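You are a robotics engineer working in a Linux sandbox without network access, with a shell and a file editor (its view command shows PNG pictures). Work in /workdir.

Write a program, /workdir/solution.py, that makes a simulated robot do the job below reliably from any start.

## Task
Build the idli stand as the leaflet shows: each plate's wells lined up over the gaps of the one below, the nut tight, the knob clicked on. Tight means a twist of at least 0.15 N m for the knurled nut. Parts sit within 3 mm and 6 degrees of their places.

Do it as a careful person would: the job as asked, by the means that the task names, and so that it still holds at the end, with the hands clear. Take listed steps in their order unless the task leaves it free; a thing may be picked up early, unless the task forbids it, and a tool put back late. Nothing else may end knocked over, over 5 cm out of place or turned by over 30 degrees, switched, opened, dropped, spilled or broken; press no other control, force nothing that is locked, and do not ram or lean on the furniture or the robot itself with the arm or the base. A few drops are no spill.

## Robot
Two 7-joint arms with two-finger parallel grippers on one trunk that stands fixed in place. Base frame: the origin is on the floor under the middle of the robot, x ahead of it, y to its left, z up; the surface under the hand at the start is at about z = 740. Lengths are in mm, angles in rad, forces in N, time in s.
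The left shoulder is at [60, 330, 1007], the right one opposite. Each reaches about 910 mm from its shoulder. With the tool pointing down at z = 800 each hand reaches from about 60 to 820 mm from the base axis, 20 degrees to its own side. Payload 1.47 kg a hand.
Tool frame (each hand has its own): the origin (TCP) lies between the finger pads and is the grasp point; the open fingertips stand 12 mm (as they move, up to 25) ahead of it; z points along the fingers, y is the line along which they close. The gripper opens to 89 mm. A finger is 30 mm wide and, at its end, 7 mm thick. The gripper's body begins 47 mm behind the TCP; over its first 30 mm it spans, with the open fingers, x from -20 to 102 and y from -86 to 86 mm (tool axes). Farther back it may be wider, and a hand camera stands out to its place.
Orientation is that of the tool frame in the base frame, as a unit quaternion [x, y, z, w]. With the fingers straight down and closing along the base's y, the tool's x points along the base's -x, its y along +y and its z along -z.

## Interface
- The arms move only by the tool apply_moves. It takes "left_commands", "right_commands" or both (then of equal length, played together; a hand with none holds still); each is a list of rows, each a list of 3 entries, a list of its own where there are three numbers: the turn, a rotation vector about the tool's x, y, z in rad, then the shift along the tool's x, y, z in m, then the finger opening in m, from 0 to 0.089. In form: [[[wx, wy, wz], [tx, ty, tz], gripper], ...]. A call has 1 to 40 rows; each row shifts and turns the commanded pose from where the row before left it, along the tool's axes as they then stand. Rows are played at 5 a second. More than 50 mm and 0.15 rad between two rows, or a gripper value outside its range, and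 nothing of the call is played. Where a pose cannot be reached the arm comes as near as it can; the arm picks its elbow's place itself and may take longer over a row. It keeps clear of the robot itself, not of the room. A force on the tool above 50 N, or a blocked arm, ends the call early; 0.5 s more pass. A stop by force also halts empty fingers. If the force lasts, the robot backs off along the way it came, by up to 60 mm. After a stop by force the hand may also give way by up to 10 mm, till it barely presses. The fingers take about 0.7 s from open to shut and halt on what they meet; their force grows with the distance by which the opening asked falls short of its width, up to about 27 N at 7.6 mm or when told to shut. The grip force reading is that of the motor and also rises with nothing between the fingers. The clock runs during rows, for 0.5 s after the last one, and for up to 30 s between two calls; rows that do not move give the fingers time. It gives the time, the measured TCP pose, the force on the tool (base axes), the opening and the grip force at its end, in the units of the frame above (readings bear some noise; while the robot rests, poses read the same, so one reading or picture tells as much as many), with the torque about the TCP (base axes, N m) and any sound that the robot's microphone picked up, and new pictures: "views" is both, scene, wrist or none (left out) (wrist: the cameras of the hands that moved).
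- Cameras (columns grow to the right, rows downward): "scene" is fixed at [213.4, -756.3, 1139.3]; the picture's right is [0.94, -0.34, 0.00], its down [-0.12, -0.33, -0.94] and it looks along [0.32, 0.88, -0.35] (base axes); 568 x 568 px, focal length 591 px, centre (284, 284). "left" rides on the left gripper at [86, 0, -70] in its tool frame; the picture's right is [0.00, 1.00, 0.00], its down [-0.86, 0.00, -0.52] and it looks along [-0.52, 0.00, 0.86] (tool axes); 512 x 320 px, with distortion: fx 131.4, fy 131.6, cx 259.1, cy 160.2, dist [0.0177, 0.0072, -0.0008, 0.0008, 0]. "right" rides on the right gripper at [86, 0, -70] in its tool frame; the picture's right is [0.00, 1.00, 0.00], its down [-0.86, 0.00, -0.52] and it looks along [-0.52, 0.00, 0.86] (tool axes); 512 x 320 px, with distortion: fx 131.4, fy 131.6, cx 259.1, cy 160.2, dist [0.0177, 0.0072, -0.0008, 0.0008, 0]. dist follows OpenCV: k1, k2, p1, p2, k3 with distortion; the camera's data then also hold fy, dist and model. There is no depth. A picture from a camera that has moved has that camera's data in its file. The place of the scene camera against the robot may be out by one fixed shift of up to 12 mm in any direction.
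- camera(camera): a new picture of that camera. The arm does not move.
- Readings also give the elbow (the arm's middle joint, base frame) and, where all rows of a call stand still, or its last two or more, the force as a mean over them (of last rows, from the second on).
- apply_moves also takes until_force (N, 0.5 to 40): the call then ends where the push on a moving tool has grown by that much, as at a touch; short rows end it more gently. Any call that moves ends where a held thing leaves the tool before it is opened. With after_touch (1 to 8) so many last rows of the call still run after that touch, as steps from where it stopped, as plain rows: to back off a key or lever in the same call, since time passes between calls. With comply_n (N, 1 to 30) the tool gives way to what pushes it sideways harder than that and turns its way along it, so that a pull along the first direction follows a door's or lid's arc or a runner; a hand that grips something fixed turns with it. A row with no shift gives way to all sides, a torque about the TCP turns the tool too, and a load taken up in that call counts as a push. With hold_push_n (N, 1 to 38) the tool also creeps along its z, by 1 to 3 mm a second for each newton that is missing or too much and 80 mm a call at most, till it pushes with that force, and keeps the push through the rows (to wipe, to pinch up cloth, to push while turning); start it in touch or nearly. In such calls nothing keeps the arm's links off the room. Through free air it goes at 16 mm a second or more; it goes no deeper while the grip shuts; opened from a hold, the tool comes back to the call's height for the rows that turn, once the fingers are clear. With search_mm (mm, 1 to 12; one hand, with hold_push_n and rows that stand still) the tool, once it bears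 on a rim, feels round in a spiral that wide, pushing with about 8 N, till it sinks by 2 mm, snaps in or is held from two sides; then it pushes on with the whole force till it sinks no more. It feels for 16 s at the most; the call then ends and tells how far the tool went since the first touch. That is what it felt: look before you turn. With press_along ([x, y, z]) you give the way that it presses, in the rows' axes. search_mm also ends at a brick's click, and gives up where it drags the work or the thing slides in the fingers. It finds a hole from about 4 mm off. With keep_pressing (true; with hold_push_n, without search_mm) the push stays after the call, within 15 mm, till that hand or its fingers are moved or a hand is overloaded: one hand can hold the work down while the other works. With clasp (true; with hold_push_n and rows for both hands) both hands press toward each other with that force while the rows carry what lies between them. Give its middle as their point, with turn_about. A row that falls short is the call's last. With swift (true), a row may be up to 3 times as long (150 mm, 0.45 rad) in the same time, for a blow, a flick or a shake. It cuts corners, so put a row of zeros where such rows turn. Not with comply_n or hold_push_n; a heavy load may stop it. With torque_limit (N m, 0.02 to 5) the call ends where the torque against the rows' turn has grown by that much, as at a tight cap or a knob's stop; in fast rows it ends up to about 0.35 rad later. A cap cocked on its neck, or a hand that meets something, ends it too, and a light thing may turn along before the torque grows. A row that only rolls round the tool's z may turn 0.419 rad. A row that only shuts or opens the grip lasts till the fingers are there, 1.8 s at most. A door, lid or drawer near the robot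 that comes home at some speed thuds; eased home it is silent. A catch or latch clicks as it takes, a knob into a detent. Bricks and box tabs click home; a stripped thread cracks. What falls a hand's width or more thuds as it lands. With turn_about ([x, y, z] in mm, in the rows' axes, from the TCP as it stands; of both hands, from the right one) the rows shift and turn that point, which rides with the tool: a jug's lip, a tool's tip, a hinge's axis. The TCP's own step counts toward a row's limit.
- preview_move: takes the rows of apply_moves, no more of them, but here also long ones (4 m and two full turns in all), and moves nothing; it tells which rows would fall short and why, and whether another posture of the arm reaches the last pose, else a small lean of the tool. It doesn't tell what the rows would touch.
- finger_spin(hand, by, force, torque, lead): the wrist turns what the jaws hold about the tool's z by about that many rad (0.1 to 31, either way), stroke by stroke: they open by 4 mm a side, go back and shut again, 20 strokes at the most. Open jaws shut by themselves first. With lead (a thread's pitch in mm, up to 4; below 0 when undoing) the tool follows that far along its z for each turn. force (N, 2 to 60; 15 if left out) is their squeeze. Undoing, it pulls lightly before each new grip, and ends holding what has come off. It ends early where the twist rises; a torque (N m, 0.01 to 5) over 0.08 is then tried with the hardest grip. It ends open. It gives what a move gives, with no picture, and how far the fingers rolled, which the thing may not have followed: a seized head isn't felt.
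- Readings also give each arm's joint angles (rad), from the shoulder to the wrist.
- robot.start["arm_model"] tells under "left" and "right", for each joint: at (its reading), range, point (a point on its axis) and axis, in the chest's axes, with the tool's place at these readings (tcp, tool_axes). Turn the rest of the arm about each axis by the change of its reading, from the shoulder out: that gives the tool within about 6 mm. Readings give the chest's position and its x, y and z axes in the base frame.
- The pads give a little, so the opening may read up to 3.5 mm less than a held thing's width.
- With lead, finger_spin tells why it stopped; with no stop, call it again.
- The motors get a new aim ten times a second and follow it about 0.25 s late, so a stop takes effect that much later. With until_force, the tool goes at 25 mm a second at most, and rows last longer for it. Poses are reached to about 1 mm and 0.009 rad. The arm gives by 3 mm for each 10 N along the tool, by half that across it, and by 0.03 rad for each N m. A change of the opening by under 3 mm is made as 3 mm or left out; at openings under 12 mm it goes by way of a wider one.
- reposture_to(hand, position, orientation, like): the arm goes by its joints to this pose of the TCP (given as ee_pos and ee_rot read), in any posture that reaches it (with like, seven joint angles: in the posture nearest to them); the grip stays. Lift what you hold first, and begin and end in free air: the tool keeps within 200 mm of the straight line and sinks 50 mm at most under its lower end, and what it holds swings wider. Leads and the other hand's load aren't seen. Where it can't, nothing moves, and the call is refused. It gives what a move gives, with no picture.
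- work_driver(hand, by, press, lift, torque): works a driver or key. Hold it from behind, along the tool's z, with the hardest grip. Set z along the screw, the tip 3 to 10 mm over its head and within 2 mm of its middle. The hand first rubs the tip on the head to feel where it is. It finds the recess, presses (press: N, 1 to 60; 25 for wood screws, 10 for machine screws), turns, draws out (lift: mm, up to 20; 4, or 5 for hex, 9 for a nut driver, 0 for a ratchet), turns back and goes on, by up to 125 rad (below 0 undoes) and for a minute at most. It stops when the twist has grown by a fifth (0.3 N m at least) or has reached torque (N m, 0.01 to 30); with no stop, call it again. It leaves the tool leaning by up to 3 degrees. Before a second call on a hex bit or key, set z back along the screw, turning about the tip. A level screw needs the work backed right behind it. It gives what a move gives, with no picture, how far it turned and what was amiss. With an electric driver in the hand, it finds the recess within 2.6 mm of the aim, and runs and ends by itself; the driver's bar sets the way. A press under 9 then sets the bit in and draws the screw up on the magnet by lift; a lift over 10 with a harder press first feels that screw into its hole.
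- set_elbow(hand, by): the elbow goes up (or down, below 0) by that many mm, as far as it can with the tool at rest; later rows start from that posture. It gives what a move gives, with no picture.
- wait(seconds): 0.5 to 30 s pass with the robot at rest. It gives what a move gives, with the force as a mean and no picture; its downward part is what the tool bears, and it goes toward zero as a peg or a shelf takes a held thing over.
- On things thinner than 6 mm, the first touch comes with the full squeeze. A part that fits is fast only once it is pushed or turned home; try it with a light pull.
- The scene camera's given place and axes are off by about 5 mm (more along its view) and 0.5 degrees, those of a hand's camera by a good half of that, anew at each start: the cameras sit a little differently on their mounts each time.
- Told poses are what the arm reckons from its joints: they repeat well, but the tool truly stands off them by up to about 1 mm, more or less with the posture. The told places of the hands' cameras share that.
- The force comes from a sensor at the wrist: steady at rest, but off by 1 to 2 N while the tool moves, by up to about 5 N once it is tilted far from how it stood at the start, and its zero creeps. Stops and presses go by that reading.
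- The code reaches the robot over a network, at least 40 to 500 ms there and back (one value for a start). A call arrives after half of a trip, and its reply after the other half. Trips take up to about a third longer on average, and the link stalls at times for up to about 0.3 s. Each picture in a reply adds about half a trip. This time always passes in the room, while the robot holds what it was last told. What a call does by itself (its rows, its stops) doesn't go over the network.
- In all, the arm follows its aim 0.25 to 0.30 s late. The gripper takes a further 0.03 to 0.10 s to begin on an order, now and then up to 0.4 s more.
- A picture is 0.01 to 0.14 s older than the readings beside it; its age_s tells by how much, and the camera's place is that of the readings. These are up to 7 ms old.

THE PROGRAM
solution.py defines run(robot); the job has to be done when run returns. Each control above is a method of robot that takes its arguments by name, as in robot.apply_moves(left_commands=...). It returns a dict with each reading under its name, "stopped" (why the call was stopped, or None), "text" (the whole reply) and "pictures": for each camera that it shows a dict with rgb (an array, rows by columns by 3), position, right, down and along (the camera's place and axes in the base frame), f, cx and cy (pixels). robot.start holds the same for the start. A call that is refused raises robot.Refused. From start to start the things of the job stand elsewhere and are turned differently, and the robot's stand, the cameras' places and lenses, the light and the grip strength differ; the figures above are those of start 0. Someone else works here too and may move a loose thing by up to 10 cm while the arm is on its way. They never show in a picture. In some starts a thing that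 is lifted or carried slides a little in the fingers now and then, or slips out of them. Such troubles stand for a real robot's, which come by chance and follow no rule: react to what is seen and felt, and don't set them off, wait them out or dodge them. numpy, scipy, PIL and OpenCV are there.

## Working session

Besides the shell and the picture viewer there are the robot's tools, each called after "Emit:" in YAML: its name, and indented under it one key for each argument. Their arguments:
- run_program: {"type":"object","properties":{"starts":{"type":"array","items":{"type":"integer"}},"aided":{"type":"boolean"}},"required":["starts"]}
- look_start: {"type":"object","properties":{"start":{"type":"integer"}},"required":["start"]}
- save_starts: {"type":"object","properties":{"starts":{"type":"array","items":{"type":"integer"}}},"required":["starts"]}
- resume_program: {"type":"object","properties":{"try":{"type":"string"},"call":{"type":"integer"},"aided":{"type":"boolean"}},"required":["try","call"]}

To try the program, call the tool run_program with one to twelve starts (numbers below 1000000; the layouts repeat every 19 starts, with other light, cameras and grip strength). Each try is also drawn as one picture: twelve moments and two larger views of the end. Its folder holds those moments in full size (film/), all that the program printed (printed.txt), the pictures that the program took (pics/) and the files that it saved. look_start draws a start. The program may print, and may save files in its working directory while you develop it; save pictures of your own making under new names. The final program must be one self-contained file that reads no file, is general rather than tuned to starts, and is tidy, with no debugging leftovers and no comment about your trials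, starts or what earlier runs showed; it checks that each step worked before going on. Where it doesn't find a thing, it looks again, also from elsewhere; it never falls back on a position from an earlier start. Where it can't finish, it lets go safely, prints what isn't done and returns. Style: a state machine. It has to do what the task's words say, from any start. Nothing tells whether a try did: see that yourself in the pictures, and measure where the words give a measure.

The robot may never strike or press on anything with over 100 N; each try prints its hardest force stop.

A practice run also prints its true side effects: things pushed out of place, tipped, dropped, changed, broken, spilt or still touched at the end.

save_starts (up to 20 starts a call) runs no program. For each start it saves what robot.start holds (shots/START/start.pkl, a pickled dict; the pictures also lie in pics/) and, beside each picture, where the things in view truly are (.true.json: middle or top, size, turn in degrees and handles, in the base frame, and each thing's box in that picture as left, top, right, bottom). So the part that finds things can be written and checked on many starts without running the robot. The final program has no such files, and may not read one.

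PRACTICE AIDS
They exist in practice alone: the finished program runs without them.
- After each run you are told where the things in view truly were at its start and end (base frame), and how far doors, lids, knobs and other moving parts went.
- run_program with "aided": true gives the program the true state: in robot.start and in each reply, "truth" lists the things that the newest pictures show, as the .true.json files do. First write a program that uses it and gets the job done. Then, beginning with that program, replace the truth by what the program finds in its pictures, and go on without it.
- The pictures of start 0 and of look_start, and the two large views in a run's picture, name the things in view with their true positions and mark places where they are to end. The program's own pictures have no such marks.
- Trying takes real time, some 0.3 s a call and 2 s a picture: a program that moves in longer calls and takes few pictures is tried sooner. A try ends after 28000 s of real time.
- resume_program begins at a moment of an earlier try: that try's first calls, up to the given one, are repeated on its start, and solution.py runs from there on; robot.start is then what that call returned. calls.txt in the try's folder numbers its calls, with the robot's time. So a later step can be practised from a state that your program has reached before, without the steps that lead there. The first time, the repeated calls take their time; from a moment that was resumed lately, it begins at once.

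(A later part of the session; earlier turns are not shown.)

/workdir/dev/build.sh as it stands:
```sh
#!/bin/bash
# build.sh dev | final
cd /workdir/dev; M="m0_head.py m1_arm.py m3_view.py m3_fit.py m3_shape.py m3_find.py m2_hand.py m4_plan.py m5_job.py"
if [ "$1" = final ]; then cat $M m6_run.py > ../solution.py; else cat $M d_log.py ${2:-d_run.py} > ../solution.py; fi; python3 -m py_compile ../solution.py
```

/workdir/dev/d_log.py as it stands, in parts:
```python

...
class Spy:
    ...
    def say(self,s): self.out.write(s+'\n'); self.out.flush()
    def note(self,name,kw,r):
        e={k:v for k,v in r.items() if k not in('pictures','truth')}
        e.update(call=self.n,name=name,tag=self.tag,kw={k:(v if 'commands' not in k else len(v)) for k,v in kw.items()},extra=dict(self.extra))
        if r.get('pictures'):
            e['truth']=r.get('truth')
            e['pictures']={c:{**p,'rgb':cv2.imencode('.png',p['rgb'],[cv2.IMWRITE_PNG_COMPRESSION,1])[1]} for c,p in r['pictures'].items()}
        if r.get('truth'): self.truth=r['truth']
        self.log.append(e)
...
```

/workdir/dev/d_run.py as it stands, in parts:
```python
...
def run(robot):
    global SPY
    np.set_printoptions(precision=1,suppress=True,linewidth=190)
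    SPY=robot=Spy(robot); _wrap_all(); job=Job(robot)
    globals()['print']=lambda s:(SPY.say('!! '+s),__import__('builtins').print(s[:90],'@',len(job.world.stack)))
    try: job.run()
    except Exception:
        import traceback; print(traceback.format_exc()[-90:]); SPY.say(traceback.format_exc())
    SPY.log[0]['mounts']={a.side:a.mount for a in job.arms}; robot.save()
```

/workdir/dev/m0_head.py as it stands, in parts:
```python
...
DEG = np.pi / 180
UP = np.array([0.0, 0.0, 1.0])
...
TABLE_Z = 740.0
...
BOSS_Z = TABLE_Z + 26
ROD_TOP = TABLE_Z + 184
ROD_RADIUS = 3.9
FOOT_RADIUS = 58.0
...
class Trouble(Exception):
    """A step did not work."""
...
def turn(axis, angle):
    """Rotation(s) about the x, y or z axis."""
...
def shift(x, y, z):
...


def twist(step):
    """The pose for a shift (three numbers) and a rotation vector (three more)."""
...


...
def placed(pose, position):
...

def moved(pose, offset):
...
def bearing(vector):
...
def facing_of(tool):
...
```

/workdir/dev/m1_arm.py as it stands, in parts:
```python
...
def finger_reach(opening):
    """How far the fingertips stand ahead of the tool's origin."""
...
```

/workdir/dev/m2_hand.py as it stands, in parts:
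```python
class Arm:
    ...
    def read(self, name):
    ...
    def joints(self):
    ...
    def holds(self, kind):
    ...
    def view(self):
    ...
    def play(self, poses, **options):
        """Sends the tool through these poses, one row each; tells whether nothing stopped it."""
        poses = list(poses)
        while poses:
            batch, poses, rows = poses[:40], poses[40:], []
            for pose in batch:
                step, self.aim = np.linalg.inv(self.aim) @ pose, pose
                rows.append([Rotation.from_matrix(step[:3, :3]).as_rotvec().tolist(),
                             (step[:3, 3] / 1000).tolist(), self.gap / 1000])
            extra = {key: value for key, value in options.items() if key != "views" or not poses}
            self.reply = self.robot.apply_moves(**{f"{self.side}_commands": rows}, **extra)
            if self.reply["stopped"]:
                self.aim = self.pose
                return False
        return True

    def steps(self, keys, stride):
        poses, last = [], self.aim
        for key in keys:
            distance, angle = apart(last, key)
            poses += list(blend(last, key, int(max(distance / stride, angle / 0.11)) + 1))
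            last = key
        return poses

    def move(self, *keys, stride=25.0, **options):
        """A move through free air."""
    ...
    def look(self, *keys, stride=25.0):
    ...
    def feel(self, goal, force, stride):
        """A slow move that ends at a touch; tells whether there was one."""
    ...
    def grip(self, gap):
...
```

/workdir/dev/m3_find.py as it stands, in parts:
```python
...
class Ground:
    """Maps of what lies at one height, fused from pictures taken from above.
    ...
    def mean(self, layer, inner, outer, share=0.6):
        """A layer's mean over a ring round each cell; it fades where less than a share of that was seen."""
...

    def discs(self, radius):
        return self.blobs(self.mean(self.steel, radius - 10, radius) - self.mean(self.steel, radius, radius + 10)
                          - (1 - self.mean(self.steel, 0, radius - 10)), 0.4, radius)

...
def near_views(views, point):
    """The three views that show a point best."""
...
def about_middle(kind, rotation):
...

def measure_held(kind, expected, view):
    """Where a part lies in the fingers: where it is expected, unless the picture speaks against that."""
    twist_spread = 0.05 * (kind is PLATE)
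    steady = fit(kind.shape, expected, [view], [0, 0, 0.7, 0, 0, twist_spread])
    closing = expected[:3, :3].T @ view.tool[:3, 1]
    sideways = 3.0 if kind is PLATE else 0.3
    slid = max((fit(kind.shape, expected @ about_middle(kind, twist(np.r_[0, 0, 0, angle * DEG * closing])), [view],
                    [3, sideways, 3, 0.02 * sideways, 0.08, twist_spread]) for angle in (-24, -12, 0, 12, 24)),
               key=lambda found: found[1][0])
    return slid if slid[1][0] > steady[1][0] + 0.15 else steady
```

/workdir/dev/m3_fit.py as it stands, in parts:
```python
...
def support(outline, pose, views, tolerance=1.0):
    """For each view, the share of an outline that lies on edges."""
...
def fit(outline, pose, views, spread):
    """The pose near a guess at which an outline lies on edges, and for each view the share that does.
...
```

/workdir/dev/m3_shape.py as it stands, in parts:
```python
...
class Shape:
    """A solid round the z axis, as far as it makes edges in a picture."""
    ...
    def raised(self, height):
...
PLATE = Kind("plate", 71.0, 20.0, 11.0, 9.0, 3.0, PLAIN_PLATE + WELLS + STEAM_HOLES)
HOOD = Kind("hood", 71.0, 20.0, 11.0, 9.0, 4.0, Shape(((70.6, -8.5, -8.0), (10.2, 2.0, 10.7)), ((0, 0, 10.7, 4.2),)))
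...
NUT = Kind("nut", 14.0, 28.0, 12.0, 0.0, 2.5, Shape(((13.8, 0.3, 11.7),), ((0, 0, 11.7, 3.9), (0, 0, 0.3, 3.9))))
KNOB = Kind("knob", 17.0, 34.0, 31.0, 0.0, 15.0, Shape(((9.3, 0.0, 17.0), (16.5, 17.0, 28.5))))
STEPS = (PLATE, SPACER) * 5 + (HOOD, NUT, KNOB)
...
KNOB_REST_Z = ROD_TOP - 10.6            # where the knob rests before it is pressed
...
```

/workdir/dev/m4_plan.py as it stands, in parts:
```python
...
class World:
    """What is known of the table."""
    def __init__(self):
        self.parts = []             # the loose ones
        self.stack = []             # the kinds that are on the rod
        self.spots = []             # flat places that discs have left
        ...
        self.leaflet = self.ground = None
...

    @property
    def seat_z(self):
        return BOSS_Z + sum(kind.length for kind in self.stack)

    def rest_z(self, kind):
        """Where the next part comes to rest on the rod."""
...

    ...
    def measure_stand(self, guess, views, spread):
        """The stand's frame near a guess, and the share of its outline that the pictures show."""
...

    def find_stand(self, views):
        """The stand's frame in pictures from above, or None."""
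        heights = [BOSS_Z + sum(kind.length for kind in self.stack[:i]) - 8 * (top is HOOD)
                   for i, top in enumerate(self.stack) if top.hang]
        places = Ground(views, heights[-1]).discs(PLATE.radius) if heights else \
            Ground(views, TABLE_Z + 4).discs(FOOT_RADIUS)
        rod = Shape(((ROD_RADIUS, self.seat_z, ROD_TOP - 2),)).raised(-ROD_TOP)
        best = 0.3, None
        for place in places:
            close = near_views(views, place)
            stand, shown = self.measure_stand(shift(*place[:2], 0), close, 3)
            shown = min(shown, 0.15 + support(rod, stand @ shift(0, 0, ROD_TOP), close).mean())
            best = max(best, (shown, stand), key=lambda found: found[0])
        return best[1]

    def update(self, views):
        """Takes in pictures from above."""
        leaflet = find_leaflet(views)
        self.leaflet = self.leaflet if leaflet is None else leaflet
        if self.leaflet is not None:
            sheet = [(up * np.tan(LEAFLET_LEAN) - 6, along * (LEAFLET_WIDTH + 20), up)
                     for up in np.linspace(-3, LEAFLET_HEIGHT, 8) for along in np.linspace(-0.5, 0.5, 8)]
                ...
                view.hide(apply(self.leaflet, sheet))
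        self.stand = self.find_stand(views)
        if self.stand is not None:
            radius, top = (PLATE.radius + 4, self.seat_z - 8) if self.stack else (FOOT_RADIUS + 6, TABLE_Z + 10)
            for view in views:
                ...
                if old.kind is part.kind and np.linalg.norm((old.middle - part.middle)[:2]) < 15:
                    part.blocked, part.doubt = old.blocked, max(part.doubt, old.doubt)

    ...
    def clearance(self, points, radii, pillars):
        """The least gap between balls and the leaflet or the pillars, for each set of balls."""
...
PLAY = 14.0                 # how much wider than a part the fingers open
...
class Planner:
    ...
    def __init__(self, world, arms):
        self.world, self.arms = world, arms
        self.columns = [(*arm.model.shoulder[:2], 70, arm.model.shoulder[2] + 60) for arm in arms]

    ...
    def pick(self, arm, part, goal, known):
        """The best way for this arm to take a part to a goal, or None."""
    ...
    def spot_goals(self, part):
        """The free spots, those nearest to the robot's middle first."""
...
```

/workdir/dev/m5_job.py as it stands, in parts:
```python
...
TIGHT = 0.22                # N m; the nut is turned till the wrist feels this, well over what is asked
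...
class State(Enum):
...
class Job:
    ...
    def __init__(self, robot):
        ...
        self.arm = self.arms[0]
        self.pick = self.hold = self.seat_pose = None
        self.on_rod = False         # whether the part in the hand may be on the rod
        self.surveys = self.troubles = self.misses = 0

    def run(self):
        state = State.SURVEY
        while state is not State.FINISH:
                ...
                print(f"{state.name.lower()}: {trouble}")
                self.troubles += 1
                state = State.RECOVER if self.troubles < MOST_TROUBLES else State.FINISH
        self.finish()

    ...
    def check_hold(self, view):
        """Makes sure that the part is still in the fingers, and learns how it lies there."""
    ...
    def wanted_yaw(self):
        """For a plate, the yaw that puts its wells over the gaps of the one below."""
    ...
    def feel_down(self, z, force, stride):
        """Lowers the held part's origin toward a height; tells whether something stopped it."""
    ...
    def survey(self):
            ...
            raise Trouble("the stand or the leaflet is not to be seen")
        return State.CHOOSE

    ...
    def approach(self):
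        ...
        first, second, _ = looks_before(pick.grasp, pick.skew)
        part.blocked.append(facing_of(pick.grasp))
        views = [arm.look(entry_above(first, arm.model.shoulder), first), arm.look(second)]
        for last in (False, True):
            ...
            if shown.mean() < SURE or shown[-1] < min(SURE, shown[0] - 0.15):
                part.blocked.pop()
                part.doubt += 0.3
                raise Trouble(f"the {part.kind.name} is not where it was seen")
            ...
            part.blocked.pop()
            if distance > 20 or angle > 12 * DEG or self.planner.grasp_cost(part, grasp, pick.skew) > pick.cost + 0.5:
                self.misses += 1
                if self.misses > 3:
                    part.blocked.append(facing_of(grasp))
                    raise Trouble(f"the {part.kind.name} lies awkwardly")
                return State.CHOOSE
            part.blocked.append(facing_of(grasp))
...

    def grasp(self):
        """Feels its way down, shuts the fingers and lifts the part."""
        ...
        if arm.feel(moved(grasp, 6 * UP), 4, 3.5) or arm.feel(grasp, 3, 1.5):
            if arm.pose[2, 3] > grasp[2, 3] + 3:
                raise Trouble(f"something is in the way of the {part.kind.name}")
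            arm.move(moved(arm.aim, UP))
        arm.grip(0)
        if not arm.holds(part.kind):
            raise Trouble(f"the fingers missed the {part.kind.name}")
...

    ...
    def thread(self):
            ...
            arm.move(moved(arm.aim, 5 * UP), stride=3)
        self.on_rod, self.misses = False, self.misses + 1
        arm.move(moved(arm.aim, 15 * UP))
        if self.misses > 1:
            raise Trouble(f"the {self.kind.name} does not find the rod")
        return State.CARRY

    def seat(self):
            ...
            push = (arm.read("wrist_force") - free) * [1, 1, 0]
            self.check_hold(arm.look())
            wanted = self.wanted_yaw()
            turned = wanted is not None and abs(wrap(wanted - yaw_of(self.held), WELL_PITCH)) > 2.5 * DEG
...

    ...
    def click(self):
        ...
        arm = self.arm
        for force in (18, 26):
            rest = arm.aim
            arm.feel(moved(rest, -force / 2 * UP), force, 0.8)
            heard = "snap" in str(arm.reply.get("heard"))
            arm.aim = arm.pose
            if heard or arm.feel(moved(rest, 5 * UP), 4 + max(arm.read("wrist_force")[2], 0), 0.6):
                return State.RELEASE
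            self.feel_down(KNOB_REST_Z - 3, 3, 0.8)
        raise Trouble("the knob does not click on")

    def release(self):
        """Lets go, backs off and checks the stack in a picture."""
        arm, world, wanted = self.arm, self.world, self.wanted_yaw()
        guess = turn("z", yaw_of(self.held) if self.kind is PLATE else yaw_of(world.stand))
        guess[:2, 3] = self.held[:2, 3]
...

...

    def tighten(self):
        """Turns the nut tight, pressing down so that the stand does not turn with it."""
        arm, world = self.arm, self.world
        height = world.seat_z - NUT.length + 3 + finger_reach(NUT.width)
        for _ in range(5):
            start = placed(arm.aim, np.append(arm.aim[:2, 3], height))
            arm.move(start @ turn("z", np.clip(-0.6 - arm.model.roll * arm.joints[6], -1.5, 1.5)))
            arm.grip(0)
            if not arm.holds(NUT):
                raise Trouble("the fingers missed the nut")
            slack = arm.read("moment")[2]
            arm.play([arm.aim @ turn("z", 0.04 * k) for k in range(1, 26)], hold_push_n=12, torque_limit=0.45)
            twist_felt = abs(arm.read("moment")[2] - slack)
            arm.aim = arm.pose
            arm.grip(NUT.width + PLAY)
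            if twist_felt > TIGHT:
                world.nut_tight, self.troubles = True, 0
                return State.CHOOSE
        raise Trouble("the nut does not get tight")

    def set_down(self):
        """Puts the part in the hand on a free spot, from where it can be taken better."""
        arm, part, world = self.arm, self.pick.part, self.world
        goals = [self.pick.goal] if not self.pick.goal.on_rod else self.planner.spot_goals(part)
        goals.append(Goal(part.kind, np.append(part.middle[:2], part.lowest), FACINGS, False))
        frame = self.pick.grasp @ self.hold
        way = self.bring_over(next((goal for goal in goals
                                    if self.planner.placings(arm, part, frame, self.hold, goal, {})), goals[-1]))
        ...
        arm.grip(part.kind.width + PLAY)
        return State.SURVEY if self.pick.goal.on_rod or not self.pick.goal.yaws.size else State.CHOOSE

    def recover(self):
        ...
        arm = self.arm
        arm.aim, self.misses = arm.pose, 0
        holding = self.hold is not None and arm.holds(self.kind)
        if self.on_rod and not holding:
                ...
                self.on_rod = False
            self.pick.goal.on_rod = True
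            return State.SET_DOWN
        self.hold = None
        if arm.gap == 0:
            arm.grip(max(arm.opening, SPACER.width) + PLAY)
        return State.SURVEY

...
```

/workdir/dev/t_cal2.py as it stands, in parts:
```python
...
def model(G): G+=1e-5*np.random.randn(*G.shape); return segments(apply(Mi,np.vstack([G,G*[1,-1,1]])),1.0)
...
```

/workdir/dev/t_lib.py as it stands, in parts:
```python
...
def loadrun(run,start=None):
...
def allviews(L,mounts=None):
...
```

View /tmp/m.png

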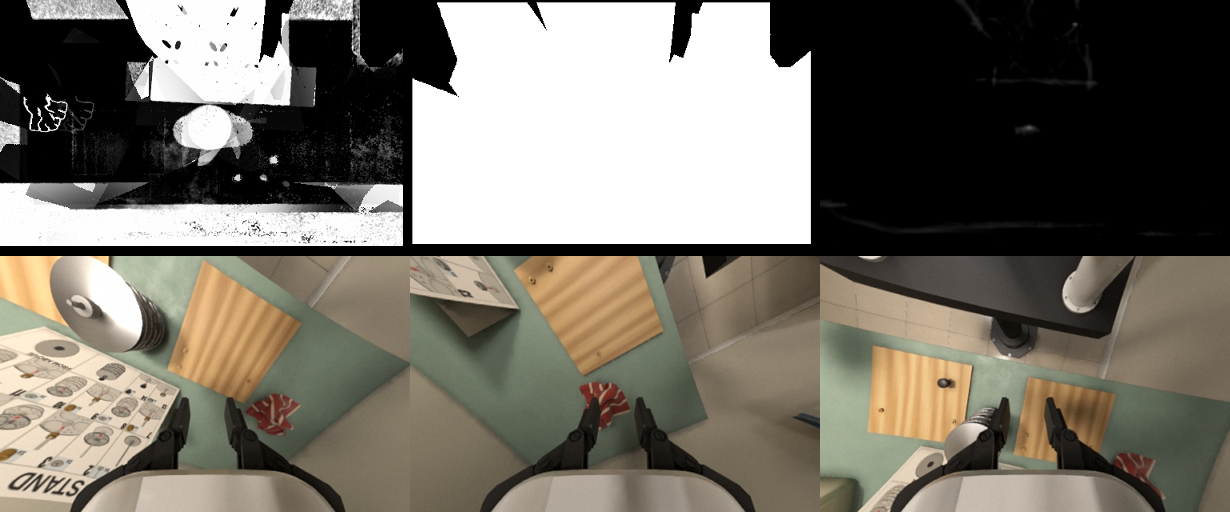

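```bash
cd /workdir/dev; cat > ed.py <<'E'
def sub(f,a,b,n=1):
    s=open(f).read(); assert s.count(a)>=1,(f,a[:60]); assert n!=1 or s.count(a)==1,('many',f,a[:60]); open(f,'w').write(s.replace(a,b))
def between(f,a,b,new):
    s=open(f).read(); i=s.index(a); j=s.index(b,i+1) if b else len(s); open(f,'w').write(s[:i]+new+s[j:])
E
python3 - <<'E'
from ed import *
# stand search
sub('m3_find.py','''    def discs(self, radius):''','''    def discs(self, radius, least=0.4):''')
sub('m3_find.py','''radius - 10)), 0.4, radius)''','''radius - 10)), least, radius)''')
between('m4_plan.py','    def find_stand','    def update','''    def find_stand(self, views):
        """The stand's frame in pictures from above, or None."""
        heights = [BOSS_Z + sum(kind.length for kind in self.stack[:i]) - 8 * (top is HOOD)
                   for i, top in enumerate(self.stack) if top.hang]
        z, radius = (heights[-1], PLATE.radius) if heights else (TABLE_Z + 4, FOOT_RADIUS)
        places = [place for place in Ground(views, z).discs(radius, 0.2) if self.clearance(place[None], 40, []) > 0]
        if self.stand is not None:
            places.insert(0, self.stand[:3, 3] + z * UP)
        rod = Shape(((ROD_RADIUS, self.seat_z, ROD_TOP - 2),)).raised(-ROD_TOP)
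        best = 0.3, None
        for place in places[:9]:
            close = near_views(views, place)
            stand, shown = self.measure_stand(shift(*place[:2], 0), close, 3)
            if HOOD not in self.stack:
                shown = min(shown, 0.15 + support(rod, stand @ shift(0, 0, ROD_TOP), close).mean())
            best = max(best, (shown, stand), key=lambda found: found[0])
        return best[1]

''')
sub('m4_plan.py','''        self.leaflet = self.leaflet if leaflet is None else leaflet
''','''        self.leaflet = self.leaflet if leaflet is None else leaflet
        self.stand = self.find_stand(views)
''')
sub('m4_plan.py','''        self.stand = self.find_stand(views)
        if self.stand is not None:
            radius''','''        if self.stand is not None:
            radius''')
between('m3_find.py','def measure_held',None,'''def measure_held(kind, expected, view):
    """Where a part lies in the fingers, and the share of its outline that the picture shows there.

    The camera sees a small part from the side, so it tells no more than its height."""
    if not kind.hang:
        return fit(kind.shape, expected, [view], [0, 0, 2, 0, 0, 0])
    spin = 0.05 * (kind is PLATE)
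    closing = expected[:3, :3].T @ view.tool[:3, 1]
    frame = expected if kind is PLATE else expected @ turn("z", bearing(closing) - np.pi / 2)
    steady = fit(kind.shape, frame, [view], [0, 0, 0.7, 0, 0, spin])
    spread = [3, 3, 3, 0.06, 0.06, spin] if kind is PLATE else [3, 0.3, 3, 0.005, 0.06, 0]
    slid = max((fit(kind.shape, frame @ np.linalg.inv(frame) @ expected @ about_middle(kind, twist(np.r_[0, 0, 0, angle * DEG * closing])) @ np.linalg.inv(expected) @ frame, [view], spread)
                for angle in (-16, -8, 0, 8, 16)), key=lambda found: found[1][0])
    pose, shown = slid if slid[1][0] > steady[1][0] + 0.12 else steady
    return pose @ np.linalg.inv(frame) @ expected, shown
''')
between('m3_find.py','def measure_held',None,'''def measure_held(kind, expected, view):
    """Where a part lies in the fingers, and the share of its outline that the picture shows there.

    The camera sees a small part from the side, so it tells no more than its height."""
    if not kind.hang:
        return fit(kind.shape, expected, [view], [0, 0, 2, 0, 0, 0])
    spin = 0.05 * (kind is PLATE)
    closing = expected[:3, :3].T @ view.tool[:3, 1]
    steady = fit(kind.shape, expected, [view], [0, 0, 0.7, 0, 0, spin])
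    spread = [3, 3, 3, 0.06, 0.06, spin] if kind is PLATE else [3, 0.3, 3, 0.005, 0.06, 0]
    slid = max((fit(kind.shape, expected @ about_middle(kind, twist(np.r_[0, 0, 0, angle * closing])), [view], spread)
                for angle in np.arange(-16, 17, 8) * DEG), key=lambda found: found[1][0])
    return slid if slid[1][0] > steady[1][0] + 0.12 else steady
''')
# arm
between('m2_hand.py','        while poses:','    def steps','''        while poses:
            batch, poses = poses[:40], poses[40:]
            steps = np.linalg.inv([self.aim] + batch[:-1]) @ batch
            rows = [[Rotation.from_matrix(step[:3, :3]).as_rotvec().tolist(), (step[:3, 3] / 1000).tolist(),
                     self.gap / 1000] for step in steps]
            extra = {key: value for key, value in options.items() if key != "views" or not poses}
            self.reply = self.robot.apply_moves(**{f"{self.side}_commands": rows}, **extra)
            self.aim = self.pose if self.reply["stopped"] else batch[-1]
            if self.reply["stopped"]:
                return False
        return True

''')
J='m5_job.py'
sub(J,'''                self.troubles += 1
''','''                self.troubles, self.failed = self.troubles + 1, state
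''')
sub(J,'self.pick = self.hold = self.seat_pose = None','self.pick = self.hold = self.seat_pose = self.failed = None')
sub(J,'''        part.blocked.append(facing_of(pick.grasp))
''','')
sub(J,'''                part.blocked.pop()
                part.doubt''','''                part.doubt''')
sub(J,'''            part.blocked.pop()
            if distance''','''            if distance''')
sub(J,'''                    part.blocked.append(facing_of(grasp))
                    raise''','''                    raise''')
sub(J,'''            part.blocked.append(facing_of(grasp))
''','')
sub(J,'''        part.blocked.pop()
        self.world''','''        self.world''')
sub(J,'''            if arm.pose[2, 3] > grasp[2, 3] + 3:
                raise Trouble(f"something is in the way of the {part.kind.name}")
''','''            if arm.pose[2, 3] > grasp[2, 3] + 3:
                part.blocked.append(facing_of(grasp))
                arm.move(moved(grasp, 30 * UP), stride=8)
                return self.again(State.CHOOSE, 4, f"something is in the way of the {part.kind.name}")
''')
sub(J,'''                self.misses += 1
                if self.misses > 3:
                    raise Trouble(f"the {part.kind.name} lies awkwardly")
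                return State.CHOOSE
''','''                return self.again(State.CHOOSE, 4, f"the {part.kind.name} lies awkwardly")
''')
sub(J,'''        self.on_rod, self.misses = False, self.misses + 1
        arm.move(moved(arm.aim, 15 * UP))
        if self.misses > 1:
            raise Trouble(f"the {self.kind.name} does not find the rod")
        return State.CARRY
''','''        self.on_rod = False
        arm.move(moved(arm.aim, 15 * UP))
        return self.again(State.CARRY, 1, f"the {self.kind.name} does not find the rod")
''')
sub(J,'''    @property
    def kind(self):''','''    def again(self, state, most, trouble):
        """Goes back to a state for another try, unless there have been too many."""
        self.misses += 1
        if self.misses > most:
            raise Trouble(trouble)
        return state

    @property
    def kind(self):''')
sub(J,'''            self.check_hold(arm.look())
            wanted''','''            if self.kind.hang:
                self.check_hold(arm.look())
            wanted''')
between(J,'        for force in (18, 26):','    def release','''        rest = arm.aim
        for force in (18, 26):
            arm.feel(moved(rest, -1.6 * force * UP), force, 1.2)
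            heard = "snap" in str(arm.reply.get("heard"))
            arm.play(arm.steps([rest], 4))
            if not arm.holds(KNOB):
                raise Trouble("the knob has left the fingers")
            if heard or arm.feel(moved(rest, 9 * UP), 4, 0.8):
                return State.RELEASE
            self.feel_down(KNOB_REST_Z - 3, 3, 0.8)
        raise Trouble("the knob does not click on")

''')
between(J,'    def tighten','    def set_down','''    def tighten(self):
        """Turns the nut on in small steps, pressing down so that the stand does not turn with it."""
        arm, world = self.arm, self.world
        height = world.seat_z - NUT.length + 3 + finger_reach(NUT.width)
        start = placed(arm.aim, np.append(arm.aim[:2, 3], height))
        start = start @ turn("z", min(1.4 - arm.model.roll * arm.joints[6], 0))
        for push in (2, 4, 6, 8, 8):
            arm.move(start)
            free = arm.read("moment")[2]
            arm.grip(0)
            if not arm.holds(NUT):
                raise Trouble("the fingers missed the nut")
            for angle in np.arange(1, 10) * 0.12:
                turned = start @ turn("z", angle)
                if not arm.play([turned @ shift(0, 0, push)] * 4):
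                    break
                world.nut_tight = arm.read("moment")[2] - free > TIGHT
                if world.nut_tight:
                    break
            arm.play([turned])
            arm.grip(NUT.width + PLAY)
            if world.nut_tight:
                self.troubles = 0
                return State.CHOOSE
        raise Trouble("the nut does not get tight")

''')
sub(J,'goals = [self.pick.goal] if not self.pick.goal.on_rod else self.planner.spot_goals(part)','goals = self.planner.spot_goals(part) if self.pick.goal.on_rod else [self.pick.goal]')
sub(J,'return State.SURVEY if self.pick.goal.on_rod or not self.pick.goal.yaws.size else State.CHOOSE','return State.CHOOSE')
sub(J,'''        arm.aim, self.misses = arm.pose, 0
''','''        self.misses = 0
''')
sub(J,'''            self.pick.goal.on_rod = True
            return State.SET_DOWN
''','''            return State.SET_DOWN
        if self.failed in (State.APPROACH, State.GRASP):
            self.pick.part.blocked.append(facing_of(self.pick.grasp))
''')
sub(J,'''        self.troubles = self.misses = 0
        if shown''','''        self.troubles = self.misses = 0
        own = support(self.kind.shape, stand @ shift(0, 0, rest), [view])
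        self.robot.say('     own %.0f'%(100*own[0]))
        if shown''')
sub(J,'arm, world, wanted = self.arm, self.world, self.wanted_yaw()','arm, world, wanted, rest = self.arm, self.world, self.wanted_yaw(), self.world.rest_z(self.kind)')
sub('d_log.py',"        if r.get('pictures'):","        if getattr(self,'__dict__').get('job') and self.job.hold is not None: e['hold']=self.job.hold.copy()\n        if r.get('pictures'):")
E
./build.sh dev; cat > t_tmp.py <<'E'
exec(open('t_lib.py').read())
L=loadrun(17,57); V=[v for v in allviews(L,L[0]['mounts']) if 516<=v.e['call']<=541]
w=World(); w.stack=list(STEPS[:12]); w.nut_tight=True; t=time.time(); w.update(V); print(w.stand[:2,3],[(p.kind.name,p.middle) for p in w.parts],time.time()-t)
for st in (57,73):
    L=loadrun(17,st); V=[v for v in allviews(L,L[0]['mounts']) if v.e['call']<=16 and v.e['tag'] in('start','survey')]
    w=World(); w.update(V); print(w.stand[:2,3],len(w.parts))
E
python3 t_tmp.py
```

```text
[571.35 104.31] [('knob', array([441.65, -68.54, 764.5 ]))] 1.030550479888916
[567.58 109.79] 13
[522.14 108.49] 13
```

```bash
cd /workdir/dev; python3 - <<'E'
from ed import *
sub('d_run.py',"""__import__('builtins').print(s[:90],'@',len(job.world.stack)))""","""s[0].isupper() and __import__('builtins').print(s[:40]))""")
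E
./build.sh dev
```

```text
(no output)
```

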